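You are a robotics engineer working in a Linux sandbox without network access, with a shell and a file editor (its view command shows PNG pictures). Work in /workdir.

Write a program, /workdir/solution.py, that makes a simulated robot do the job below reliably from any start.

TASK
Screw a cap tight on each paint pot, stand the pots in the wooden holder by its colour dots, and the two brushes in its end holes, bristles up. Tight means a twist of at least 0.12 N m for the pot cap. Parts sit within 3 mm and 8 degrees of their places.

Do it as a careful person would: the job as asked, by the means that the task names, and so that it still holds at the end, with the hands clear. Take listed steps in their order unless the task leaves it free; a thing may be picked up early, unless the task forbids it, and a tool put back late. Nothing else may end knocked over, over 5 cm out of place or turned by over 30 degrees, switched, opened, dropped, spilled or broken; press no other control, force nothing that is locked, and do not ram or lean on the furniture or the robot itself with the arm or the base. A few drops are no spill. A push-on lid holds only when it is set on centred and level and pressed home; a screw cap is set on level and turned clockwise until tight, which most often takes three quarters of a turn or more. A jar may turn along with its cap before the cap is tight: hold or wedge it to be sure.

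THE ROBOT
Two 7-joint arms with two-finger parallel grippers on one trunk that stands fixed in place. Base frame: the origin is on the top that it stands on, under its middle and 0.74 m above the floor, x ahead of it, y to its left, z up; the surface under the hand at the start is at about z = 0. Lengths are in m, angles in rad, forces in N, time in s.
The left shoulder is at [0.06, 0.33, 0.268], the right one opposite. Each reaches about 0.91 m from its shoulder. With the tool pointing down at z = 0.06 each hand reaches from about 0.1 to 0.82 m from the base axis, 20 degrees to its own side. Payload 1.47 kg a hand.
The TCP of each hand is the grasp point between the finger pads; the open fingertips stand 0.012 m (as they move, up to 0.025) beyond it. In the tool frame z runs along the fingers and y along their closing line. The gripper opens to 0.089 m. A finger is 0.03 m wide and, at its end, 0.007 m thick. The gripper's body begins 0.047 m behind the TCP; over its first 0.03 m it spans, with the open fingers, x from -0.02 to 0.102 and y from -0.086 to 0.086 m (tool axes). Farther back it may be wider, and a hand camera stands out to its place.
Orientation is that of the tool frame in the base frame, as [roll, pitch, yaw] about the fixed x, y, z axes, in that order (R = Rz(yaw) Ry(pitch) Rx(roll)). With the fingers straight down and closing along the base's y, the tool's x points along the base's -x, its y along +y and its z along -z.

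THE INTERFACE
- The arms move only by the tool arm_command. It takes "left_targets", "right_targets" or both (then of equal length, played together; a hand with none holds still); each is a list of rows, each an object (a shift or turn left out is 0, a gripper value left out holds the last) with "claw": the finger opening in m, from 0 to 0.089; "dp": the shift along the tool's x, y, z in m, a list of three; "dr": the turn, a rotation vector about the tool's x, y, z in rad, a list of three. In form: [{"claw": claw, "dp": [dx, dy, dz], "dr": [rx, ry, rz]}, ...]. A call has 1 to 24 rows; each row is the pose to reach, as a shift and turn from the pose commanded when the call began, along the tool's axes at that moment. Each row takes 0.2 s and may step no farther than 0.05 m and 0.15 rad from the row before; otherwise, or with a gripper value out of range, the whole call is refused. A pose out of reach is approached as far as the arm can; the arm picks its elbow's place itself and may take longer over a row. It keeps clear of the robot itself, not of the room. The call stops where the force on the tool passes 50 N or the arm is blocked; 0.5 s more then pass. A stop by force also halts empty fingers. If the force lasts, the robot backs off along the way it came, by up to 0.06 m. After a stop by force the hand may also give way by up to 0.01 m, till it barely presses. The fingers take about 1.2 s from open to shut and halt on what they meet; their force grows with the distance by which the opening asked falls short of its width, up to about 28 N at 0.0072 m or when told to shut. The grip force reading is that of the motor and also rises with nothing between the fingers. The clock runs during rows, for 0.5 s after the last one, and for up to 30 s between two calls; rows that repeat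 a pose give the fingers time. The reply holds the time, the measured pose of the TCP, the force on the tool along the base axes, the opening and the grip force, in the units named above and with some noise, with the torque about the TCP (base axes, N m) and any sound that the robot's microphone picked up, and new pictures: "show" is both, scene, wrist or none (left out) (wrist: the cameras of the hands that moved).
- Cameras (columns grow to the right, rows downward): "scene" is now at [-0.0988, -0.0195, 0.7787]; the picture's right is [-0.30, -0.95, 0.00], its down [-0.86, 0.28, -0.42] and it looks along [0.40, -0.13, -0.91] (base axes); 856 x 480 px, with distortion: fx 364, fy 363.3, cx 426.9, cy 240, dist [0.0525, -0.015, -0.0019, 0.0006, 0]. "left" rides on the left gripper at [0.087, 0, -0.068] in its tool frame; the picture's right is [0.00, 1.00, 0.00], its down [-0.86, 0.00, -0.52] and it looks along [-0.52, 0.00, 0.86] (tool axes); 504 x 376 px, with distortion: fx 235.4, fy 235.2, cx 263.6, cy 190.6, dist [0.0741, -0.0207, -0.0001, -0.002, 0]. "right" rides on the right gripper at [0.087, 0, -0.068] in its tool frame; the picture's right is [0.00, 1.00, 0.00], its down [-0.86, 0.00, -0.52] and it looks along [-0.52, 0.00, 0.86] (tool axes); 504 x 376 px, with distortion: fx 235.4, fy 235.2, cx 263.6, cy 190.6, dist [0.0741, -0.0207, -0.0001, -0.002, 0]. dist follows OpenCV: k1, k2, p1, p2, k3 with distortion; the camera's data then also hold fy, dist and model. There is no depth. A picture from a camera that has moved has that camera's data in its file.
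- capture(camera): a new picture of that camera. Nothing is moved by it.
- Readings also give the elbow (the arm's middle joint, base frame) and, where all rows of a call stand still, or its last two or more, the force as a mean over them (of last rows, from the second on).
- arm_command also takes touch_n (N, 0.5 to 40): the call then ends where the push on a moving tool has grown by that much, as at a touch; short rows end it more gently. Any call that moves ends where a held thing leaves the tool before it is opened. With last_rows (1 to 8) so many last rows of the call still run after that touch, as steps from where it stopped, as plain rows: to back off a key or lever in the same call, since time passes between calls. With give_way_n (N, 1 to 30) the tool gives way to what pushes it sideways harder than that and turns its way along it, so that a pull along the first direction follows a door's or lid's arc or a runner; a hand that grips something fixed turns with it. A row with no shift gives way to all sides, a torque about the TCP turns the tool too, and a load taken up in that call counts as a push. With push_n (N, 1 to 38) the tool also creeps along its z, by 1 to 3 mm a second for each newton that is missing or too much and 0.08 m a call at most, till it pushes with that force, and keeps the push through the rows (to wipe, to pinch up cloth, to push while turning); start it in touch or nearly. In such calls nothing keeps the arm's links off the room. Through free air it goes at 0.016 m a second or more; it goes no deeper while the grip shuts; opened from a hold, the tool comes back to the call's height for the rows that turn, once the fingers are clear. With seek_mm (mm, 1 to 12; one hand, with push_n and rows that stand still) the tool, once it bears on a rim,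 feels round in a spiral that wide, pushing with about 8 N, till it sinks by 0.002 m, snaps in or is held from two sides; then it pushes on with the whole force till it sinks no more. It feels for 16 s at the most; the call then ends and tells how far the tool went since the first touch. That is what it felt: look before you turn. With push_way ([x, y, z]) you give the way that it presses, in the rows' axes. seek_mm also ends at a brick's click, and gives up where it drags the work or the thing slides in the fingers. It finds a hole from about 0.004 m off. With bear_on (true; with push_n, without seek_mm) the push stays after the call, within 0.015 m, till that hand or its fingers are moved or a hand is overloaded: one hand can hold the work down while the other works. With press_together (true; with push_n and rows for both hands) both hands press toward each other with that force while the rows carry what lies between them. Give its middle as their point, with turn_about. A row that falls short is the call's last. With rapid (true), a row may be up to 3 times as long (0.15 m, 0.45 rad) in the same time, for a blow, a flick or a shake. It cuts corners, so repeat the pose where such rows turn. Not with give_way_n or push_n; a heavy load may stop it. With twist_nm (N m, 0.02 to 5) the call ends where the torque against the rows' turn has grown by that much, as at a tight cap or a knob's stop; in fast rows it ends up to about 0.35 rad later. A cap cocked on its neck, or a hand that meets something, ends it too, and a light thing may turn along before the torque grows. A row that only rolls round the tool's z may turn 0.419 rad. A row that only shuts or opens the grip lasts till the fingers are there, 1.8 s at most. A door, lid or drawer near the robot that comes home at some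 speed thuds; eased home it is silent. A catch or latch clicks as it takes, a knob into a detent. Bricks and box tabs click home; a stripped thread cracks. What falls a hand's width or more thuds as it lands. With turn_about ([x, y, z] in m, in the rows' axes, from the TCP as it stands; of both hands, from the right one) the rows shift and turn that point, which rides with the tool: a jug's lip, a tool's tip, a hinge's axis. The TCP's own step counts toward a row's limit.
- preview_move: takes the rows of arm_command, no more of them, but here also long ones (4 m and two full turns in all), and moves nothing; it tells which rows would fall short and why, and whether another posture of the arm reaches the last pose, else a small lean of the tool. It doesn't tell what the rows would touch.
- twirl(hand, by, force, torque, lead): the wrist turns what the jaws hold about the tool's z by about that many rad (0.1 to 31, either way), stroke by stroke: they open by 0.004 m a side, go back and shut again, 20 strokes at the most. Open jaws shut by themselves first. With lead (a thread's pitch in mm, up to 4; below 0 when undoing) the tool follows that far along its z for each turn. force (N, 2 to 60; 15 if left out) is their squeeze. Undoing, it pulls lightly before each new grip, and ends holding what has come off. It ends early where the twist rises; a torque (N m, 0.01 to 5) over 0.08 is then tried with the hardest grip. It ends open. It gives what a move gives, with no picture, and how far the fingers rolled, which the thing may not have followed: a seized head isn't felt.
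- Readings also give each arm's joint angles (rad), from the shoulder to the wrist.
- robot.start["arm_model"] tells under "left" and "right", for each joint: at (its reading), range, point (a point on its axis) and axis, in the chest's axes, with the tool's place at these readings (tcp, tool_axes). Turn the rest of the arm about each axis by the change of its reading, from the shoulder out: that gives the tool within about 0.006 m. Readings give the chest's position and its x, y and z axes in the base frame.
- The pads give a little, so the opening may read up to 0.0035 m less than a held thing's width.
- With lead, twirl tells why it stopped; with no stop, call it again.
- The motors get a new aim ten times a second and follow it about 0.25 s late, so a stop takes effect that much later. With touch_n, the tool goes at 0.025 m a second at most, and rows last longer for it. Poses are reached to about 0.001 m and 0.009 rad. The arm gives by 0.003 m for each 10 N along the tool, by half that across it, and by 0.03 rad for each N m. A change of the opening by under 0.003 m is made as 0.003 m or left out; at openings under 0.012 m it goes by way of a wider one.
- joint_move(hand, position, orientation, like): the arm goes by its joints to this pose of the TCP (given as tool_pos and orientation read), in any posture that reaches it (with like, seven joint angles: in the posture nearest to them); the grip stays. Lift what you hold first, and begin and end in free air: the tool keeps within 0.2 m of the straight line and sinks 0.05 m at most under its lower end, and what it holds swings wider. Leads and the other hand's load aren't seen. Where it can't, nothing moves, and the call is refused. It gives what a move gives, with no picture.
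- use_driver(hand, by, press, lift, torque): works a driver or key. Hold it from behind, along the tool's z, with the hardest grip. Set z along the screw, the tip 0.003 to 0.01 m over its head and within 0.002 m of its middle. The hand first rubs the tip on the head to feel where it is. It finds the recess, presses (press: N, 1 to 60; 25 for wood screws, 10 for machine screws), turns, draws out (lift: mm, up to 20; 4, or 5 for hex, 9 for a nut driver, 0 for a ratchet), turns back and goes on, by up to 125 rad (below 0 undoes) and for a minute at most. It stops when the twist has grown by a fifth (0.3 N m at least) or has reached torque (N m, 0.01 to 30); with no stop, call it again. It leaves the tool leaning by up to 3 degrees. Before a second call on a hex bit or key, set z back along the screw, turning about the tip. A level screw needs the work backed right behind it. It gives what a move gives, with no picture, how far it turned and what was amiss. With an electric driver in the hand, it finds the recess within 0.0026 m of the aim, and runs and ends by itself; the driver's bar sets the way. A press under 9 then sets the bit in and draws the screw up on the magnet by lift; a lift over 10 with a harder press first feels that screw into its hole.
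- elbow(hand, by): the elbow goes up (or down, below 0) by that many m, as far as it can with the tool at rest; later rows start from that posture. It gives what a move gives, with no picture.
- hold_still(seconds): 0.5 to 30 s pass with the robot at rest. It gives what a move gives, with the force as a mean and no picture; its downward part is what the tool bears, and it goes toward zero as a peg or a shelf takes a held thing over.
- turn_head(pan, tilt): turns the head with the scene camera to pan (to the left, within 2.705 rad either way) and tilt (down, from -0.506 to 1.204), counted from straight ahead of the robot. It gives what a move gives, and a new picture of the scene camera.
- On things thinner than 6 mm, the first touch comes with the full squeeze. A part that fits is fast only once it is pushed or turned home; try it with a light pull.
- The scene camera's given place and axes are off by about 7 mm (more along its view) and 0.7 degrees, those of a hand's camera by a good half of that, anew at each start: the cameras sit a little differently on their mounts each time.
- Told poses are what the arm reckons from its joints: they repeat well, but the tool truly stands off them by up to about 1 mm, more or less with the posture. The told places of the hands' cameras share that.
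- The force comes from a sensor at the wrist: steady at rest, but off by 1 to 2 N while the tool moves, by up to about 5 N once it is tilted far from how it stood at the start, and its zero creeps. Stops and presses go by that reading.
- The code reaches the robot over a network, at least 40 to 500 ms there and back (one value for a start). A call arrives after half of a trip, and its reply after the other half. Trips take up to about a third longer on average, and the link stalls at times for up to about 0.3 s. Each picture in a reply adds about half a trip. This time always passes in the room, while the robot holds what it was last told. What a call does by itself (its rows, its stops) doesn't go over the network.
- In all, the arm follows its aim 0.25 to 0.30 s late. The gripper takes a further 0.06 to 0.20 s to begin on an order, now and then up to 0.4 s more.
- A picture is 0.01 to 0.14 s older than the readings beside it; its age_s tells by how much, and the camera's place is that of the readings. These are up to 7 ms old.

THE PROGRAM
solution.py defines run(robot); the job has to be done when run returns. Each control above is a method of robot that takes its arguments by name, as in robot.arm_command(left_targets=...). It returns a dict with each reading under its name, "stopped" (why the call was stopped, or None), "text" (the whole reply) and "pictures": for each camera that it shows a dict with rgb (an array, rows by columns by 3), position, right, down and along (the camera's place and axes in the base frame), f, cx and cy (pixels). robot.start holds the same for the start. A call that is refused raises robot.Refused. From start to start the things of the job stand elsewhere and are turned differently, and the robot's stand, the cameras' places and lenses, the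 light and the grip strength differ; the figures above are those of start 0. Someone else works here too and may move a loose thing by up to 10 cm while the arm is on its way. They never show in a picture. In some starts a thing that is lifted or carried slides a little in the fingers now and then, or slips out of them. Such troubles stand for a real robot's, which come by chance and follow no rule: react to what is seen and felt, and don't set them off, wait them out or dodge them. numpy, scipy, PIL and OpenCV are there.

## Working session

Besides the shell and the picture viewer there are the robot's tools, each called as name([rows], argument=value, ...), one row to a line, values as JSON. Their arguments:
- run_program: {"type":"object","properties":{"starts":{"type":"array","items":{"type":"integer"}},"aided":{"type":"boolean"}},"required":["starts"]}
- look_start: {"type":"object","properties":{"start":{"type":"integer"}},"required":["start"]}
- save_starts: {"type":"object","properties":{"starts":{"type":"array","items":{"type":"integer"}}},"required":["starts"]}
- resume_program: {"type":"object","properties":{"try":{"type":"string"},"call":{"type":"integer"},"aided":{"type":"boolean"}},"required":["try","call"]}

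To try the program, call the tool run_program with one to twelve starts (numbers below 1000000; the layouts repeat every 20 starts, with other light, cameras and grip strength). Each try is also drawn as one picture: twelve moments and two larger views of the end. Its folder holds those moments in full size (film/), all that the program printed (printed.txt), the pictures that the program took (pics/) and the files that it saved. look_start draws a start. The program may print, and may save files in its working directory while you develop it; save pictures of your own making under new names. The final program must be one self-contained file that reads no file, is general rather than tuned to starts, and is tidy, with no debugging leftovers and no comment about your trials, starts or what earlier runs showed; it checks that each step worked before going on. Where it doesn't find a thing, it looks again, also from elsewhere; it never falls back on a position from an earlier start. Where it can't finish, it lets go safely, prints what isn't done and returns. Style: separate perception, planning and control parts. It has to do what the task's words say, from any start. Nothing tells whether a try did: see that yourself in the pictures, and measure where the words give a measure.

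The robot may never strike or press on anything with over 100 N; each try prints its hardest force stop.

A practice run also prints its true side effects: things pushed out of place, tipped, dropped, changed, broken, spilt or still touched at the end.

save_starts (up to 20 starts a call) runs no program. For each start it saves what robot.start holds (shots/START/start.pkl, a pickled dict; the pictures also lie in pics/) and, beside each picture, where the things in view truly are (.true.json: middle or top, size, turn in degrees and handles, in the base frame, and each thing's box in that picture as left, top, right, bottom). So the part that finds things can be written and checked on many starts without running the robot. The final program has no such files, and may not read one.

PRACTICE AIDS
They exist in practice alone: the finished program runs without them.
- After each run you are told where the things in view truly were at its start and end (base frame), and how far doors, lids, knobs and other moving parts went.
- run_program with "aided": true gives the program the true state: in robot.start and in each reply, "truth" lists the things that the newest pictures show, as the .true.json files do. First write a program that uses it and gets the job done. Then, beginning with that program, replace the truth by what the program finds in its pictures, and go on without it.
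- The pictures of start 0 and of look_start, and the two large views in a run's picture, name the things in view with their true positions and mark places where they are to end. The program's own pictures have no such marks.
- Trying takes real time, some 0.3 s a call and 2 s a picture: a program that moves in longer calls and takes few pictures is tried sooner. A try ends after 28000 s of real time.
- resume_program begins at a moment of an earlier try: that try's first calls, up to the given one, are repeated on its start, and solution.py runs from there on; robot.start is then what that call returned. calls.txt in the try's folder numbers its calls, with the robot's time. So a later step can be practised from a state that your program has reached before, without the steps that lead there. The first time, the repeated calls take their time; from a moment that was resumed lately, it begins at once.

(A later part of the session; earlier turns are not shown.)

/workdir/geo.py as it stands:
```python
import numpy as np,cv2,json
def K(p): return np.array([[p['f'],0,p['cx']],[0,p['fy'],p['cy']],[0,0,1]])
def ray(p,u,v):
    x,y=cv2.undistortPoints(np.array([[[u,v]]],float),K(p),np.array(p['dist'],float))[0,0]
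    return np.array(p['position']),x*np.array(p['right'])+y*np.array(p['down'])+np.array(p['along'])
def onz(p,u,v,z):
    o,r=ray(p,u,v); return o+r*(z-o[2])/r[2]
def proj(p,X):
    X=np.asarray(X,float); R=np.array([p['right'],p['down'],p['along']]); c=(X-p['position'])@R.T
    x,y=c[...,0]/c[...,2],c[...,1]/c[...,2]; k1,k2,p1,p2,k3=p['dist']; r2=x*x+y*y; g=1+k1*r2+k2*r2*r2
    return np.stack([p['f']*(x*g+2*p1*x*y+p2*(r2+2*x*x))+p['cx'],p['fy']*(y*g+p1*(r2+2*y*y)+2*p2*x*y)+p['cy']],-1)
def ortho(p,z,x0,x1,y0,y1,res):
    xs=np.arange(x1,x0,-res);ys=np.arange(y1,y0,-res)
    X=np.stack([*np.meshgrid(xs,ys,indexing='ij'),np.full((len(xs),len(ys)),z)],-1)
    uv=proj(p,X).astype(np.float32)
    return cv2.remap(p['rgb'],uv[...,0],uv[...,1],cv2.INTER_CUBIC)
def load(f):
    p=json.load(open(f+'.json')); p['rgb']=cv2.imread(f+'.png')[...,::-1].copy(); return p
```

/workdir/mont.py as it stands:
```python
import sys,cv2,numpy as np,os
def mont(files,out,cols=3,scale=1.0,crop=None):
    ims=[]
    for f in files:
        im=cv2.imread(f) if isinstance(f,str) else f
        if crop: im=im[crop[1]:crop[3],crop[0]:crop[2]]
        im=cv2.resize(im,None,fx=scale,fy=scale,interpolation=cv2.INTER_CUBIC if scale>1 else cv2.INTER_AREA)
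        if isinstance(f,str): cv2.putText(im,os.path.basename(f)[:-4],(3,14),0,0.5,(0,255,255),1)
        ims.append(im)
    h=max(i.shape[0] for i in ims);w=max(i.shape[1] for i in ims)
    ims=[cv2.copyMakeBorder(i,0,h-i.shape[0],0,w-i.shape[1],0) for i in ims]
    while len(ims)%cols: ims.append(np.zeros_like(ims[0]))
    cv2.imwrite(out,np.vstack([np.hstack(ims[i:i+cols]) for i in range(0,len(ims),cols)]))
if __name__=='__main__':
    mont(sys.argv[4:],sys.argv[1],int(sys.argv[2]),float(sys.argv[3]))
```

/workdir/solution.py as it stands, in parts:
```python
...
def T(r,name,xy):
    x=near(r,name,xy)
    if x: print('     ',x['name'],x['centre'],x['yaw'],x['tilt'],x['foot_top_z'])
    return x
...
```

```bash
cd /workdir && cat > src/a_base.py <<'E'
"""Paint set: cap the six pots, stand them in the holder by colour, stand the brushes in its end holes.

Parts of this file:
  geometry    small helpers and the sizes of the kit and of the hand
  perception  pictures -> places of the mat, holder, pots, caps and brushes
  planning    arm kinematics, clearances, choice of hand, grasp and path
  control     motion of one arm; the skills; the job
Lengths are in m, angles in rad, all in the robot's base frame unless said otherwise.
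"""
import copy
import itertools
import math
from dataclasses import dataclass, field
from enum import IntEnum

import cv2
import numpy as np
from scipy.optimize import linear_sum_assignment
from scipy.spatial.transform import Rotation

# ======================================================================================
# Geometry
# ======================================================================================

X, Y, UP = np.eye(3)

MAT_TOP = 0.009
MAT_SIZE = np.array([0.53, 0.56])
LEAFLET_WIDTH, LEAFLET_TOP, LEAFLET_LEAN = 0.42, 0.274, math.radians(29)
HOLDER_SIZE = np.array([0.068, 0.330, 0.024])
HOLDER_TOP = MAT_TOP + HOLDER_SIZE[2]
HOLE_DEPTH = 0.018
# Middles of the holder's marks, from the middle of its top; its x points from the dots to the sockets.
SOCKETS = np.array([[0.007, 0.042 * (2.5 - i), 0.0] for i in range(6)])
DOTS = SOCKETS - [0.0295, 0.0, 0.0]
END_HOLES = np.array([[0.007, 0.148, 0.0], [0.007, -0.148, 0.0]])
FINGER_HALF_WIDTH = 0.015


def unit(v):
    v = np.asarray(v, float)
    return v / (np.linalg.norm(v, axis=-1, keepdims=True) + 1e-12)


def norm(v):
    return float(np.linalg.norm(v))


def wrap(angle):
    return (angle + math.pi) % math.tau - math.pi


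def turn(vector):
    """Rotation matrix of a rotation vector."""
    return cv2.Rodrigues(np.asarray(vector, float))[0]


def turn_of(matrix):
    """Rotation vector of a rotation matrix."""
    return Rotation.from_matrix(matrix).as_rotvec()


def heading(azimuth):
    return np.array([math.cos(azimuth), math.sin(azimuth), 0.0])


def azimuth_of(v):
    return math.atan2(v[1], v[0])


def at_height(point, z):
    return np.array([point[0], point[1], z], float)


def apart(a, b):
    """Distance seen from above."""
    return math.hypot(a[0] - b[0], a[1] - b[1])


def angle_between(a, b):
    return math.acos(float(np.clip(unit(a) @ unit(b), -1.0, 1.0)))


def swing(a, b):
    """Rotation vector of the shortest turn that takes direction a to direction b."""
    normal = np.cross(a, b)
    if norm(normal) < 1e-9:
        normal = np.cross(a, X if abs(a[0]) < 0.9 else Y)
    return unit(normal) * angle_between(a, b)


def ramp(value, zero, one):
    return np.clip((value - zero) / (one - zero), 0.0, 1.0)


@dataclass(frozen=True, eq=False)
class Pose:
    """A frame: its origin, and its axes as the columns of a matrix."""
    pos: np.ndarray
    axes: np.ndarray

    @staticmethod
    def along(pos, z):
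        return Pose(np.asarray(pos, float), turn(swing(UP, z)))

    @property
    def z(self):
        return self.axes[:, 2]

    def place(self, points):
        return points @ self.axes.T + self.pos

    def local(self, points):
        return (points - self.pos) @ self.axes

    def __matmul__(self, inner):
        return Pose(self.place(inner.pos), self.axes @ inner.axes)

    def inverse(self):
        return Pose(-self.pos @ self.axes, self.axes.T)

    def shifted(self, by):
        return Pose(self.pos + by, self.axes)

    def turned(self, vector, about=None):
        about, matrix = self.pos if about is None else about, turn(vector)
        return Pose(about + matrix @ (self.pos - about), matrix @ self.axes)


def hand_axes(camera_azimuth, lean=0.0):
    """Fingers down with the camera towards an azimuth; a lean above 0 raises the camera's side."""
    return turn(camera_azimuth * UP) @ turn(-lean * Y) @ np.diag([1.0, -1.0, -1.0])


def fingertip(opening):
    """How far the fingertips stand beyond the TCP: they swing on links of 55 mm."""
    return math.sqrt(0.055 ** 2 - (opening / 2 - 0.0089) ** 2) - 0.030


def finger_thickness(behind_tip):
    return np.interp(behind_tip, [0.0, 0.012, 0.035, 0.058, 0.085], [0.007, 0.009, 0.014, 0.034, 0.042])

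E
cat > src/b_view.py <<'E'

# ======================================================================================
# Perception
# ======================================================================================

MAT_RGB = np.array([55.0, 90.0, 97.0])       # the cutting mat serves as the white reference
PAINTS = {"yellow": (230, 190, 40), "orange": (220, 100, 50), "red": (160, 40, 45),
          "pink": (220, 60, 110), "blue": (50, 70, 160), "brown": (90, 55, 45)}
COLOURS = {   # hue and its tolerance in degrees, range of saturation, range of value
    "yellow": (46.5, 3.5, (0.55, 1.0), (55, 999)),
    "orange": (18.5, 4.0, (0.64, 1.0), (70, 999)),
    "red": (0.0, 5.0, (0.55, 1.0), (35, 999)),
    "pink": (341.0, 6.0, (0.50, 1.0), (50, 999)),
    "blue": (222.0, 9.0, (0.50, 1.0), (30, 999)),
    "brown": (15.0, 6.0, (0.22, 0.56), (22, 105)),
    "cap": (35.0, 3.5, (0.55, 1.0), (45, 999)),
    "wood": (32.0, 7.0, (0.30, 0.50), (80, 999)),
    "green": (132.0, 16.0, (0.30, 1.0), (30, 999)),
    "bristle": (45.0, 12.0, (0.18, 0.40), (85, 999)),
    "mat": (190.0, 12.0, (0.28, 0.70), (25, 999)),
    "white": (0.0, 180.0, (0.0, 0.20), (85, 999)),
    "black": (0.0, 180.0, (0.0, 1.0), (0, 50)),
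}


class View:
    """One picture, colour-balanced, with the pose and lens of its camera.

    For a hand's camera, `hand` is the tool's pose and the opening of its fingers.
    """

    def __init__(self, picture, mount=np.zeros(6), hand=None):
        self.focal = np.array([picture["f"], picture.get("fy", picture["f"])])
        self.centre = np.array([picture["cx"], picture["cy"]])
        self.dist = np.array(picture.get("dist", np.zeros(5)), float)
        self.told_pos = np.array(picture["position"], float)
        self.told_axes = np.array([picture[k] for k in ("right", "down", "along")], float)
        self.hand = hand
        self.rgb = self._balanced(np.ascontiguousarray(picture["rgb"], np.uint8))
        self._hsv = cv2.split(cv2.cvtColor(self.rgb, cv2.COLOR_RGB2HSV))
        self._likeness = {}
        self._mount(mount)

    @staticmethod
    def _balanced(rgb):
        hue, sat, val = cv2.split(cv2.cvtColor(rgb[::2, ::2], cv2.COLOR_RGB2HSV))
        mat = (hue > 76) & (hue < 104) & (sat > 55) & (val > 35)
        gain = MAT_RGB / np.median(rgb[::2, ::2][mat], axis=0) if mat.sum() > 500 else np.ones(3)
        return cv2.GaussianBlur((rgb * gain).astype(np.float32), (0, 0), 0.6)

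    def _mount(self, mount):
        self.pos = self.told_pos + mount[:3] @ self.told_axes
        self.axes = turn(mount[3:]) @ self.told_axes

    def remounted(self, mount):
        """The same picture with the camera shifted and turned (6 numbers, in its own axes)."""
        other = copy.copy(self)
        other._mount(mount)
        return other

    def likeness(self, colour):
        """An image of how much each pixel looks like a colour, from 0 to 1."""
        if colour not in self._likeness:
            centre, tolerance, (sat_low, sat_high), (val_low, val_high) = COLOURS[colour]
            hue, sat, val = self._hsv
            off = np.abs((hue - centre + 180) % 360 - 180)
            self._likeness[colour] = (
                ramp(off, tolerance + 5, tolerance)
                * ramp(sat, sat_low - 0.18, sat_low) * ramp(sat, sat_high + 0.15, sat_high)
                * ramp(val, 0.6 * val_low - 1, val_low) * ramp(val, 1.5 * val_high, val_high)).astype(np.float32)
        return self._likeness[colour]

    def project(self, points):
        """Pixels of points; those far outside the field of view land far outside the picture."""
        c = (np.asarray(points) - self.pos) @ self.axes.T
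        depth = np.maximum(c[..., 2], 1e-4)
        x, y = np.clip(c[..., 0] / depth, -3, 3), np.clip(c[..., 1] / depth, -3, 3)
        k1, k2, p1, p2, k3 = self.dist
        r2 = np.minimum(x * x + y * y, 3.0)
        gain = 1 + r2 * (k1 + r2 * (k2 + r2 * k3))
        lens = np.stack([x * gain + 2 * p1 * x * y + p2 * (r2 + 2 * x * x),
                         y * gain + p1 * (r2 + 2 * y * y) + 2 * p2 * x * y], -1)
        return lens * self.focal + self.centre

    def inside(self, pixels, margin=2):
        height, width = self.rgb.shape[:2]
        return np.all((pixels >= margin) & (pixels <= np.array([width, height]) - 1 - margin), axis=-1)

    def behind_fingers(self, points):
        hidden = np.zeros(points.shape[:-1], bool)
        if self.hand is None:
            return hidden
        tool, opening = self.hand
        eye = tool.local(self.pos)
        sight = tool.local(points) - eye
        for x in np.linspace(-FINGER_HALF_WIDTH, FINGER_HALF_WIDTH, 7):
            share = (x - eye[0]) / np.minimum(sight[..., 0], -1e-6)
            in_finger = np.abs(eye[1] + share * sight[..., 1]) - opening / 2
            behind_tip = fingertip(opening) - (eye[2] + share * sight[..., 2])
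            hidden |= ((share < 1) & (behind_tip > -0.002) & (in_finger > -0.0002)
                       & (in_finger < finger_thickness(behind_tip) + 0.003))
        return hidden

    def sample(self, pixels, image=None):
        """Values of the picture (or of an image of its size) at an array of pixels; 0 outside."""
        image = self.rgb if image is None else image
        flat = np.asarray(pixels, np.float32).reshape(-1, 2)
        grid = np.resize(flat, (len(flat) // 1024 + 1, 1024, 2))
        values = cv2.remap(image, grid, None, cv2.INTER_LINEAR).reshape(-1, *image.shape[2:])
        return values[:len(flat)].reshape(*np.shape(pixels)[:-1], *image.shape[2:])

    def like(self, colour, points):
        return self.sample(self.project(points), self.likeness(colour))


@dataclass
class Outline:
    """Points on the edges of a body, with the edges' directions there."""
    points: np.ndarray
    along: np.ndarray
    inward: np.ndarray       # across the edge, the way in which the colour step is counted
    step: np.ndarray         # direction of that step in RGB; zero where any change of colour will do

    @staticmethod
    def join(parts):
        return Outline(*(np.concatenate([getattr(part, name) for part in parts])
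                         for name in ("points", "along", "inward", "step")))

    def only(self, keep):
        return Outline(self.points[keep], self.along[keep], self.inward[keep], self.step[keep])

    def placed(self, pose):
        return Outline(pose.place(self.points), self.along @ pose.axes.T, self.inward @ pose.axes.T, self.step)


def spokes(count):
    """Level unit vectors, evenly spread."""
    angles = (np.arange(count) + 0.5) * math.tau / count
    return np.stack([np.cos(angles), np.sin(angles), np.zeros(count)], 1)


def circle(centre, radius, count, step=(0, 0, 0)):
    out = spokes(count)
    return Outline(centre + radius * out, np.cross(UP, out), -out, np.tile(unit(step), (count, 1)))


def segment(a, b, count, inward=(0, 0, 0), step=(0, 0, 0)):
    share = (np.arange(count)[:, None] + 0.5) / count
    return Outline(a + share * (b - a), *(np.tile(unit(v), (count, 1)) for v in (b - a, inward, step)))


def find_edges(view, outline, reach):
    """Looks up to `reach` pixels to either side of each outline point for its colour step.

    Returns the pixels found, the edges' normals and the strengths of the steps.
    """
    pixels = view.project(outline.points)
    along = unit(view.project(outline.points + 2e-4 * outline.along) - pixels)
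    normal = along[:, ::-1] * [-1, 1]
    inward = view.project(outline.points + 2e-4 * outline.inward) - pixels
    normal *= np.where(np.sum(normal * inward, -1) < 0, -1, 1)[:, None]
    offsets = np.arange(-reach - 1.5, reach + 1.51, 0.5)
    line = pixels[:, None] + offsets[:, None] * normal[:, None]
    colours = sum(view.sample(line + shift * along[:, None]) for shift in (-1, 0, 1)) / 3
    change = (colours[:, 4:] - colours[:, :-4]) / 2
    slope = np.where(outline.step.any(1)[:, None],
                     np.einsum("nkc,nc->nk", change, outline.step), np.linalg.norm(change, axis=-1))
    offsets = offsets[2:-2]
    peak = (slope[:, 1:-1] >= slope[:, :-2]) & (slope[:, 1:-1] >= slope[:, 2:])
    merit = slope[:, 1:-1] * peak * np.exp(-0.35 * (offsets[1:-1] / reach) ** 2)
    rows, best = np.arange(len(pixels)), merit.argmax(1) + 1
    before, top, after = (slope[rows, best + k] for k in (-1, 0, 1))
    shift = offsets[best] + 0.25 * np.clip((before - after) / np.minimum(before - 2 * top + after, -1e-6), -1, 1)
    return pixels + shift[:, None] * normal, normal, np.maximum(merit[rows, best - 1], 0)


@dataclass
class Fit:
    values: np.ndarray
    support: float           # share of the visible outline that lies on a matching edge
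    count: int               # number of outline points in sight


def fit_outline(outline_for, staging, start, spread, reaches=(6, 4, 2.5, 1.5), faint=2.0):
    """Moves a body until its outline lies on the edges in the pictures.

    outline_for(eye) is the body's outline in its own frame; staging(values) is a list of
    (view, pose of the body); spread is how far each value is thought to be off.
    """
    start, spread = np.array(start, float), np.array(spread, float)
    values = start.copy()
    for reach in reaches:
        outlines, edges = [], []
        for view, pose in staging(values):
            outline = outline_for(pose.local(view.pos))
            points = pose.place(outline.points)
            outlines.append(outline.only(view.inside(view.project(points), reach + 3) & ~view.behind_fingers(points)))
            edges.append(find_edges(view, outlines[-1].placed(pose), reach))
        found, normal, strength = (np.concatenate(part) for part in zip(*edges))
        if len(found) < 8:
            return Fit(values, 0.0, len(found))

        def across_edges(trial):
            pixels = [view.project(pose.place(o.points)) for (view, pose), o in zip(staging(trial), outlines)]
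            return np.sum((np.concatenate(pixels) - found) * normal, -1)

        miss = -across_edges(values)
        slopes = np.stack([(across_edges(values + 1e-3 * nudge) + miss) / 1e-3 for nudge in np.diag(spread)], 1)
        trust = ramp(strength, faint, 4 * faint)
        off, change = (values - start) / spread, np.zeros(len(values))
        for scale in (1.0, 0.5, 0.3, 0.2, 0.2):
            weight = trust / (1 + ((miss - slopes @ change) / max(scale * reach, 0.6)) ** 2) ** 2 / 0.7 ** 2
            weighted = slopes.T * weight
            change = np.linalg.solve(weighted @ slopes + np.eye(len(values)), weighted @ miss - off)
        values = values + change * spread
    return Fit(values, float(np.mean((trust > 0) & (np.abs(miss - slopes @ change) < 0.9))), len(found))

E
cat > src/c_shape.py <<'E'

class Shape:
    """A turned part, about the z axis through its middle.

    The profile lists its rings from the foot to the top as (radius, height, colour of the band
    that leads up to the ring); a band without a colour is not used to recognise the part.
    `marked` are the heights of those rings that show as a line on its face.
    """

    def __init__(self, profile, marked):
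        rings = np.array([(0.0, 0.0)] + [ring[:2] for ring in profile])
        self.radius, self.length = rings.max(0)
        self.marked = np.isin(rings[:, 1], marked)
        self.rings = rings - [0.0, self.length / 2]
        self.normals = unit(np.diff(rings, axis=0))[:, ::-1] * [1, -1]
        self.colours = [colour for _, _, colour in profile]
        self.skin = self._skin()

    def _skin(self):
        """For each colour: points spread over its bands, and their normals scaled by the area they stand for."""
        skin = {}
        for low, high, normal, colour in zip(self.rings, self.rings[1:], self.normals, self.colours):
            slant = norm(high - low)
            rows = math.ceil(slant / 0.009)
            for radius, height in low + (np.arange(rows)[:, None] + 0.5) / rows * (high - low) if colour else ():
                out = spokes(max(5, round(radius / 0.0013)))
                area = math.tau * radius * slant / rows / len(out)
                skin.setdefault(colour, []).append(
                    np.c_[radius * out + height * UP, area * (normal[0] * out + normal[1] * UP)])
        return {colour: np.hsplit(np.concatenate(parts), 2) for colour, parts in skin.items()}

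    def reach_down(self, axis):
        """How far its lowest point lies under its middle."""
        level = math.sqrt(max(0.0, 1 - axis[2] ** 2))
        return float(np.max(self.rings[:, 0] * level - self.rings[:, 1] * axis[2]))

    def outline(self, eye):
        """Its contour and the lines on its face as seen from a point."""
        parts = []
        for index, (radius, height) in enumerate(self.rings[1:-1], 1):
            ring = circle(height * UP, radius, max(16, round(radius / 0.0004)))
            sight = eye - ring.points
            outward = -np.sum(sight * ring.inward, -1)
            below, above = (n[0] * outward + n[1] * sight[:, 2] > 0 for n in self.normals[index - 1:index + 1])
            (r0, h0), (r1, h1) = self.normals[index - 1:index + 1]
            contour = (below != above) & (r0 * h1 - h0 * r1 > 0)
            parts.append(ring.only(contour | (self.marked[index] & above & (outward > 0))))
        for low, high, normal in zip(self.rings, self.rings[1:], self.normals):
            count = min(round(norm(high - low) / 0.002), 20)
            cos = (low[0] - normal[1] * (eye[2] - low[1]) / max(normal[0], 1e-9)) / max(norm(eye[:2]), 1e-9)
            for side in (1, -1) if count > 1 and abs(cos) < 0.95 else ():
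                out = heading(azimuth_of(eye) + side * math.acos(cos))
                parts.append(segment(low[0] * out + low[1] * UP, high[0] * out + high[1] * UP, count))
        outline = Outline.join(parts)
        steps = np.arange(0.001, min(self.length, 0.05), 0.002)[:, None, None]
        way = outline.points + steps * unit(eye - outline.points)
        hull = np.interp(way[..., 2], self.rings[1:-1, 1], self.rings[1:-1, 0], left=0.0, right=0.0)
        return outline.only(~np.any(np.hypot(way[..., 0], way[..., 1]) < hull - 0.0003, axis=0))

    def match(self, view, centres, axes, floor=-1.0):
        """How well the picture's colours agree with the part at each of many poses, from 0 to 1."""
        agreed, seen, facing = np.zeros((3, len(centres)))
        for colour, (points, normals) in self.skin.items():
            points = centres[:, None] + points @ axes.transpose(0, 2, 1)
            area = np.sum((normals @ axes.transpose(0, 2, 1)) * unit(view.pos - centres)[:, None], -1)
            area = np.maximum(area, 0) * (points[..., 2] > floor)
            pixels = view.project(points)
            shown = area * (view.inside(pixels) & ~view.behind_fingers(points))
            agreed += np.sum(shown * view.sample(pixels, view.likeness(colour)), 1)
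            seen += shown.sum(1)
            facing += area.sum(1)
        return agreed / np.maximum(seen, 0.7 * facing + 1e-12)


def pot_shape(paint, capped):
    body = [(0.014, 0.0, paint), (0.016, 0.002, paint), (0.016, 0.019, paint), (0.016, 0.0265, "black"),
            (0.016, 0.029, paint), (0.0135, 0.031, paint)]
    if capped:
        top = [(0.0135, 0.033, None), (0.017, 0.033, None), (0.017, 0.0458, "cap"), (0.0, 0.0459, "cap")]
        return Shape(body + top, marked=(0.019, 0.0265, 0.0458))
    top = [(0.0135, 0.0438, "white"), (0.012, 0.0439, None), (0.008, 0.04395, None), (0.0, 0.044, paint)]
    return Shape(body + top, marked=(0.019, 0.0265, 0.031, 0.0439))


CAP = Shape([(0.017, 0.0, "cap"), (0.017, 0.0129, "cap"), (0.0, 0.013, "cap")], marked=(0.0129,))
OPEN_POT = {paint: pot_shape(paint, False) for paint in PAINTS}
CAPPED_POT = {paint: pot_shape(paint, True) for paint in PAINTS}
BRUSH = Shape([(0.004, 0.0, "green"), (0.006, 0.002, "green"), (0.006, 0.0999, "green"), (0.0046, 0.100, None),
               (0.0046, 0.1199, None), (0.0053, 0.120, None), (0.0057, 0.127, "bristle"), (0.0043, 0.137, "bristle"),
               (0.001, 0.1419, "bristle"), (0.0, 0.142, None)], marked=(0.0999, 0.120))

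E
cat > per.py <<'E'
"""dev helpers: load the source parts and pictures"""
import glob,json,pickle,re,time
exec(''.join(open(f).read() for f in sorted(glob.glob('/workdir/src/[a-z]_*.py'))))
import geo
from mont import mont
np.set_printoptions(precision=2,suppress=True,linewidth=200)
def tool_of(p):
    A=np.array([p['right'],p['down'],p['along']]); C=np.array([[0,1,0],[-0.8572,0,-0.515],[-0.515,0,0.8572]])
    R=A.T@C; return Pose(np.array(p['position'])-R@[0.087,0,-0.068],R)
def load(stem,mount=np.zeros(6),w=None):
    p=geo.load(stem); return View(p,mount,None if w is None else (tool_of(p),w))
def draw(view,items,S=3,box=None):
    im=cv2.resize(np.clip(view.rgb*1.25,0,255).astype(np.uint8)[...,::-1],None,fx=S,fy=S,interpolation=cv2.INTER_CUBIC); allp=[]
    for f,pose in items:
        o=f(pose.local(view.pos)); P=pose.place(o.points); px=view.project(P); hid=view.behind_fingers(P); allp.append(px)
        for q,h in zip(px,hid): cv2.circle(im,(int((q[0]+0.5)*S),int((q[1]+0.5)*S)),1,(0,0,255) if h else (0,255,0),-1)
    if box:
        c=np.concatenate(allp); c=((c.min(0)+c.max(0))/2*S).astype(int); x=int(np.clip(c[0]-box//2,0,im.shape[1]-box)); y=int(np.clip(c[1]-box//2,0,im.shape[0]-box)); im=im[y:y+box,x:x+box]
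    return im
E
cat > t_dim.py <<'E'
from per import *
M=pickle.load(open('mounts.pkl','rb'))
cases=[('runs/010_start0/pics/016_right','0r',0.032,OPEN_POT['yellow'],[0.313,-0.147,0.059],UP),
('runs/010_start0/pics/005_right','0r',0.0888,OPEN_POT['brown'],[0.389,-0.009,0.031],UP),
('runs/010_start0/pics/009_right','0r',0.05,OPEN_POT['yellow'],[0.409,-0.159,0.031],UP),
('runs/010_start0/pics/020_right','0r',0.05,OPEN_POT['pink'],[0.409,-0.091,0.031],UP),
('runs/005_start9/pics/012_right','9r',0.034,OPEN_POT['yellow'],[0.459,-0.109,0.031],UP),
('runs/009_start9/pics/067_right','9r',0.034,CAPPED_POT['yellow'],[0.4591,-0.1101,0.146],UP),
('runs/003_start0/pics/014_right','0r',0.034,CAP,[0.239,-0.24,0.0155],UP),
('runs/005_start9/pics/007_right','9r',0.055,CAP,[0.257,-0.109,0.0155],UP),
('runs/010_start0/pics/037_right','0r',0.035,BRUSH,[0.308,-0.36,0.025],X),
('runs/010_start0/pics/040_right','0r',0.0115,BRUSH,[0.308,-0.36,0.135],X),
('runs/010_start0/pics/042_right','0r',0.0115,BRUSH,[0.31,-0.275,0.15],UP),
('runs/003_start0/pics/010_right','0r',0.0888,BRUSH,[0.308,-0.36,0.025],X)]
ims=[]
for f,m,w,sh,c,a in cases:
    v=load(f,M[m],w); p0=Pose.along(c,a)
    st=lambda x:[(v,p0.turned(x[3:]).shifted(x[:3]))]
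    t=time.time()
    ft=fit_outline(sh.outline,st,np.zeros(6),[0.003]*3+[0.05]*3)
    p=st(ft.values)[0][1]
    print(f[5:],ft.values[:3]*1e3,np.degrees(ft.values[3:]),round(ft.support,2),ft.count,sh.match(v,p.pos[None],p.axes[None]),round(time.time()-t,3))
    ims.append(draw(v,[(sh.outline,p)],3 if sh is not BRUSH else 1.6,380))
mont(ims,'view/m.png',4)
E
python3 t_dim.py
```

```text
010_start0/pics/016_right [-0.29  0.48 -0.2 ] [0.86 0.06 0.  ] 0.77 145 [0.84] 0.025
010_start0/pics/005_right [-0.4   0.    0.52] [ 0.3  -0.49 -0.  ] 0.74 149 [0.81] 0.023
010_start0/pics/009_right [-0.45  0.55  1.91] [-0.37 -0.09  0.  ] 0.87 146 [0.82] 0.023
010_start0/pics/020_right [-1.01  0.46  1.54] [-0.02 -0.57 -0.  ] 0.86 146 [0.86] 0.026
005_start9/pics/012_right [ 0.22 -0.17  1.33] [-0.5   0.15  0.  ] 0.87 145 [0.85] 0.026
009_start9/pics/067_right [ 0.44 -1.23  0.56] [-0.13 -0.09  0.  ] 0.86 151 [0.83] 0.022
003_start0/pics/014_right [-0.69  0.21  0.56] [-0.53 -0.56  0.  ] 0.97 69 [0.95] 0.011
005_start9/pics/007_right [ 1.81 -2.01  1.89] [ 5.   -0.17  0.04] 0.4 60 [0.] 0.011
010_start0/pics/037_right [1.94 0.18 3.26] [ 0.   -1.75 -0.07] 0.78 120 [0.81] 0.021
010_start0/pics/040_right [-0.31  0.84  0.51] [ 0.   -0.33 -1.14] 0.63 99 [0.68] 0.02
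010_start0/pics/042_right [-0.38 -1.8   5.13] [1.64 0.12 0.  ] 0.55 101 [0.37] 0.021
003_start0/pics/010_right [-1.4   0.49 -0.02] [ 0.   -1.5  -1.21] 0.8 116 [0.99] 0.02
```

View /workdir/view/m.png

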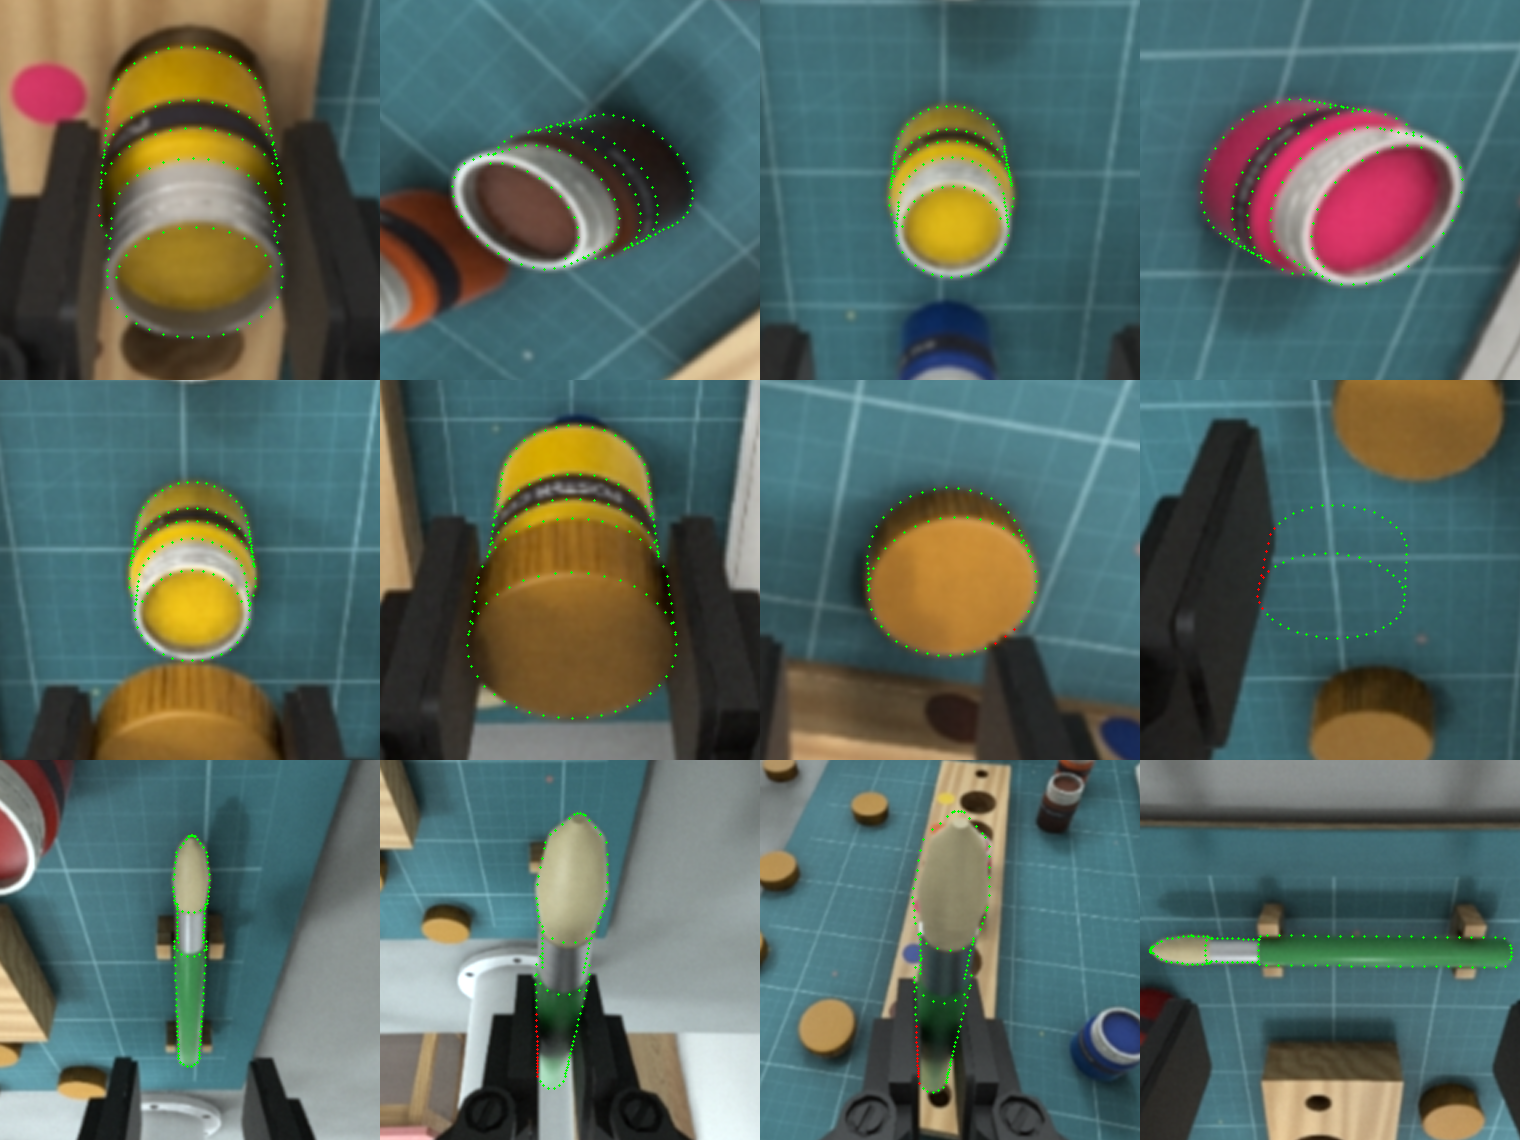

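```bash
cd /workdir && cat > src/d_holder.py <<'E'

WOOD_RGB = np.array([190.0, 160.0, 115.0])


@dataclass
class Holder:
    """The wooden holder; its frame lies in the middle of its top."""
    pose: Pose
    paints: list = field(default_factory=list)      # the colour of each socket's dot

    @staticmethod
    def pose_at(x, y, yaw):
        return Pose(np.array([x, y, HOLDER_TOP]), turn(yaw * UP))

    @property
    def values(self):
        return np.array([*self.pose.pos[:2], azimuth_of(self.pose.axes[:, 0])])

    def outline(self, taken=()):
        """The edges on its top, without the holes at the places `taken`."""
        darker, to_wood = (-1, -1, -1), (1.0, 0.6, 0.2)
        holes = [circle(c, 0.0168, 36, darker) for c in SOCKETS] + [circle(c, 0.0065, 16, darker) for c in END_HOLES]
        parts = [hole for hole in holes if all(apart(hole.points.mean(0), place) > 0.005 for place in taken)]
        parts += [circle(c, 0.008, 20, np.array(PAINTS[paint]) - WOOD_RGB) for c, paint in zip(DOTS, self.paints)]
        depth, width = HOLDER_SIZE[:2] / 2
        for side in (1, -1):
            parts.append(segment(side * depth * X + width * Y, side * depth * X - width * Y, 60, -side * X, to_wood))
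            parts.append(segment(side * width * Y + depth * X, side * width * Y - depth * X, 14, -side * Y, to_wood))
        return Outline.join(parts)

E
cat > t_cal.py <<'E'
from per import *
PA=['yellow','orange','red','pink','blue','brown']
def calib(groups,zs=0.001):
    H=Holder(None,PA); o=H.outline()
    vs=[[load(f) for f in g[0]] for g in groups]
    def st(x): return [(v.remounted(x[:6]),Holder.pose_at(*x[7+3*i:10+3*i]).shifted(x[6]*UP)) for i,g in enumerate(vs) for v in g]
    x0=np.r_[np.zeros(7),np.concatenate([g[1] for g in groups])]
    f=fit_outline(lambda e:o,st,x0,np.r_[[0.003]*3,[0.006]*3,zs,[0.002,0.002,0.01]*len(groups)],(14,10,7,5,3,2,1.5))
    print(f.values*1e3,round(f.support,2)); return f.values[:6]
R=lambda r,c,l:['runs/%s/pics/%03d_%s'%(r,i,c) for i in l]
M={}
for zs in (1e-6,0.002):
  M['0r']=calib([(R('003_start0','right',(0,2,5,6,8,9,10,14))+R('010_start0','right',(5,6,7,9,14)),[0.307,-0.125,0]),(R('010_start0','right',(37,39,40,42,43)),[0.309,-0.124,0])],zs)
  M['0l']=calib([(R('010_start0','left',(49,51,53,54,55)),[0.308,-0.126,-0.015]),(R('010_start0','left',(0,)),[0.307,-0.125,0])],zs)
  fs=[f[:-4] for f in sorted(glob.glob('runs/010_start2/pics/*right.png'))]
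  M['2r']=calib([(fs[:9],[0.357,-0.025,0]),(fs[12:18],[0.36,-0.023,-0.03])],zs)
  M['9r']=calib([(R('009_start9','right',(67,68,71,75,81))+R('005_start9','right',(0,2,6,7,12,18)),[0.357,-0.075,0])],zs)
pickle.dump(M,open('mounts.pkl','wb')); print([f[-9:] for f in fs])
E
python3 t_cal.py
```

```text
[  -5.06   -0.75   -2.39   -1.37   -1.44    2.06    0.    306.61 -124.66   -0.68  307.84 -123.1    -6.4 ] 0.87
[   2.16   -3.23    0.29   -0.09    3.49    2.67    0.    308.57 -127.82   -5.99  309.15 -125.92    2.7 ] 0.81
[ -0.82  -4.18  -4.96  -1.64  -0.1   -0.02   0.   355.29 -25.52   1.34 357.86 -24.41 -29.34] 0.76
[  1.73  -3.08  -6.04   0.37  -6.71   1.24  -0.   357.2  -75.56   0.82] 0.89
[  -5.04   -0.37   -2.99   -1.28   -1.52    2.25    0.74  306.6  -124.66   -0.58  308.01 -123.32   -5.43] 0.88
[   1.58   -3.02   -0.56   -0.28    3.22    2.47    0.66  309.16 -127.28   -6.31  308.81 -126.43    2.65] 0.81
[ -0.85  -2.6   -7.53  -1.7   -0.42   0.53   3.   355.29 -25.54   1.93 358.13 -24.45 -25.96] 0.77
[  1.75  -5.47  -2.11   0.4   -6.68   1.29  -4.61 357.21 -75.57   0.87] 0.89
['000_right', '005_right', '006_right', '008_right', '009_right', '014_right', '017_right', '018_right', '021_right', '022_right', '027_right', '030_right', '031_right', '032_right', '035_right', '038_right', '040_right', '042_right', '043_right', '044_right', '045_right', '046_right', '048_right', '049_right']
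```

```bash
cd /workdir && sed -i 's/for zs in (1e-6,0.002)/for zs in (1e-6,)/' t_cal.py && python3 t_cal.py >/dev/null && cat > t_dim2.py <<'E'
from per import *
from scipy.optimize import least_squares
M=pickle.load(open('mounts.pkl','rb'))
def tune(make,th0,cases,sp,steps=4):
    th=np.array(th0,float)
    vs=[load('runs/'+f,M[m],w) for f,m,w,c,a in cases]; P0=[Pose.along(c,a) for f,m,w,c,a in cases]; xs=[np.zeros(6) for _ in cases]
    for it in range(steps):
        sh=make(th); obs=[]
        for i,(v,p0) in enumerate(zip(vs,P0)):
            st=lambda x:[(v,p0.turned(x[3:]).shifted(x[:3]))]
            ft=fit_outline(sh.outline,st,np.zeros(6),sp); xs[i]=ft.values; p=st(ft.values)[0][1]
            o=sh.outline(p.local(v.pos)).placed(p); o=o.only(v.inside(v.project(o.points),6)&~v.behind_fingers(o.points))
            f,n,s=find_edges(v,o,2.5); obs.append((f[s>4],n[s>4],v.project(o.points)[s>4]))
            if it==steps-1: print('  ',cases[i][0][-20:],ft.values[:3]*1e3,np.degrees(ft.values[3:]),round(ft.support,2))
        def res(z):
            sh=make(z[:len(th)]); out=[(z[:len(th)]-th0)/1.5]
            for i,(v,p0) in enumerate(zip(vs,P0)):
                x=z[len(th)+6*i:len(th)+6*i+6]*sp; p=p0.turned(x[3:]).shifted(x[:3])
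                o=sh.outline(p.local(v.pos)).placed(p); px=v.project(o.points); al=unit(v.project(o.points+2e-4*o.along)-px)
                f,n,here=obs[i]; j=np.argmin(((here[:,None]-px[None])**2).sum(-1)+30*np.abs(n@al.T),1); nn=al[j][:,::-1]*[-1,1]
                out.append(np.sum((f-px[j])*nn,1)*np.sign(np.sum(nn*n,1))/0.5); out.append(x/sp*3)
            return np.concatenate(out)
        z=np.r_[th,np.concatenate(xs)/np.tile(sp,len(xs))]
        for _ in range(2):
            r=res(z); J=np.stack([(res(z+0.02*e)-r)/0.02 for e in np.eye(len(z))],1); J=np.clip(J,-15,15)
            w=1/(1+(r/2)**2); z=z-np.linalg.solve((J.T*w)@J+1e-3*np.eye(len(z)),(J.T*w)@r)
        th=z[:len(th)]; print(th)
    return make(th)
def brush(t):
    t=np.array(t)*1e-3
    return Shape([(t[0],0.0,"green"),(t[9],t[1],"green"),(t[9],t[2]-1e-4,"green"),(t[3],t[2],None),(t[3],t[4]-1e-4,None),(t[5],t[4],None),(t[6],0.127,"bristle"),(t[7],0.137,"bristle"),(t[8],t[10]-1e-4,"bristle"),(0.0,t[10],None)],marked=(t[2]-1e-4,t[4]))
A='010_start0/pics/%03d_right';B='010_start0/pics/%03d_left'
cases=[(A%37,'0r',0.035,[0.308,-0.36,0.0246],X),(A%40,'0r',0.0115,[0.308,-0.36,0.135],X),(A%42,'0r',0.0115,[0.31,-0.275,0.15],UP),(A%43,'0r',0.0115,[0.311,-0.276,0.11],UP),
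(A%47,'0r',0.04,[0.314,-0.274,0.086],UP),('003_start0/pics/010_right','0r',0.0888,[0.308,-0.36,0.0246],X),(A%6,'0r',0.0888,[0.308,0.11,0.0246],X),('003_start0/pics/014_right','0r',0.034,[0.308,-0.36,0.0246],X),
(B%49,'0l',0.035,[0.308,0.11,0.0246],X),(B%53,'0l',0.0115,[0.308,0.109,0.135],X),(B%55,'0l',0.0115,[0.318,0.023,0.108],UP)]
sh=tune(brush,[4,2,100,4.6,120,5.3,5.7,4.3,1,6,142],cases,np.array([0.003]*3+[0.03]*3))
def pot(t):
    t=np.array(t)*1e-3;paint='yellow'
    return Shape([(0.014,0.0,paint),(t[8],t[0],paint),(t[8],t[1],paint),(t[8],t[2],"black"),(t[8],t[3],paint),(t[4],t[5],paint),(t[4],t[7]-2e-4,"white"),(t[6],t[7]-1e-4,None),(0.0,t[7],paint)],marked=(t[1],t[2],t[5],t[7]-1e-4))
cases=[(A%16,'0r',0.032,[0.313,-0.147,0.059],UP),(A%5,'0r',0.0888,[0.389,-0.009,0.031],UP),(A%9,'0r',0.05,[0.409,-0.159,0.031],UP),(A%20,'0r',0.05,[0.409,-0.091,0.031],UP),(A%21,'0r',0.05,[0.409,-0.091,0.031],UP),
('005_start9/pics/012_right','9r',0.034,[0.459,-0.109,0.031],UP),('005_start9/pics/012_right','9r',0.034,[0.459,-0.041,0.031],UP),('003_start0/pics/006_right','0r',0.0888,[0.409,-0.159,0.031],UP),('003_start0/pics/005_right','0r',0.0888,[0.395,-0.312,0.031],UP),(A%37,'0r',0.035,[0.395,-0.312,0.031],UP)]
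tune(pot,[2,19,26.5,29,13.5,31,12,44,16],cases,np.array([0.002,0.002,0.0005]+[0.005]*3))
E
time python3 t_dim2.py
```

```text
[  4.48   2.01  99.02   5.11 118.49   5.27   5.9    4.28   1.43   6.11 141.12]
[  4.36   2.4   98.52   5.32 117.64   5.29   5.88   4.13   1.62   6.11 140.43]
[  4.44   2.69  98.69   5.37 117.24   5.3    5.89   4.09   1.73   6.1  140.18]
   tart0/pics/037_right [-1.1   0.21  0.46] [-0.    0.16 -0.1 ] 0.9
   tart0/pics/040_right [-1.26  0.77 -0.11] [-0.    0.21 -1.16] 0.86
   tart0/pics/042_right [-0.38  0.24  1.19] [-0.01  0.46  0.  ] 0.72
   tart0/pics/043_right [-1.06  1.8  -0.17] [0.14 0.14 0.  ] 0.76
   tart0/pics/047_right [-0.67  1.17  0.47] [ 1.03  0.07 -0.  ] 0.75
   tart0/pics/010_right [-1.12 -0.16  1.23] [ 0.   -0.67 -0.72] 0.86
   tart0/pics/006_right [-0.54  0.07  0.79] [-0.    0.21 -0.11] 0.89
   tart0/pics/014_right [-1.38  0.34  0.57] [ 0.   -0.24  0.07] 0.82
   start0/pics/049_left [-1.77 -1.27 -1.15] [-0.    0.68 -0.06] 0.83
   start0/pics/053_left [-0.61 -1.07  0.42] [-0.    0.01  0.23] 0.86
   start0/pics/055_left [ 0.21 -1.55 -0.28] [-0.25  0.18  0.  ] 0.89
[  4.64   2.45  98.79   5.43 117.26   5.38   5.91   4.11   1.66   6.1  140.28]
[ 1.46 18.57 26.39 28.84 13.75 31.78 12.22 43.62 15.91]
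[ 1.07 18.19 26.05 28.48 13.86 31.69 12.22 43.24 15.89]
[ 1.22 18.33 26.19 28.59 13.86 31.84 12.21 43.39 15.87]
   tart0/pics/016_right [-0.33  0.57 -0.04] [-0.01 -0.03  0.  ] 0.83
   tart0/pics/005_right [-0.38  0.57 -0.11] [-0.04 -0.07 -0.  ] 0.83
   tart0/pics/009_right [-0.47 -0.12  0.36] [ 0.07 -0.   -0.  ] 0.89
   tart0/pics/020_right [-0.28  0.22  0.19] [ 0.03  0.09 -0.  ] 0.91
   tart0/pics/021_right [-0.42  0.49  0.31] [ 0.09  0.   -0.  ] 0.92
   tart9/pics/012_right [ 0.25 -0.69  0.19] [ 0.03  0.02 -0.  ] 0.89
   tart9/pics/012_right [ 0.08 -3.45 -0.21] [-0.16 -0.    0.  ] 0.66
   tart0/pics/006_right [-0.31  0.06  0.34] [-0.06  0.    0.  ] 0.9
   tart0/pics/005_right [-0.22 -0.23  0.1 ] [-0.04 -0.22  0.  ] 0.94
   tart0/pics/037_right [-1.14  0.21  0.01] [-0.06  0.11 -0.  ] 0.89
[ 1.26 18.37 26.23 28.58 13.86 31.9  12.2  43.43 15.86]
real	0m27.665s
user	0m29.077s
sys	0m0.091s
```

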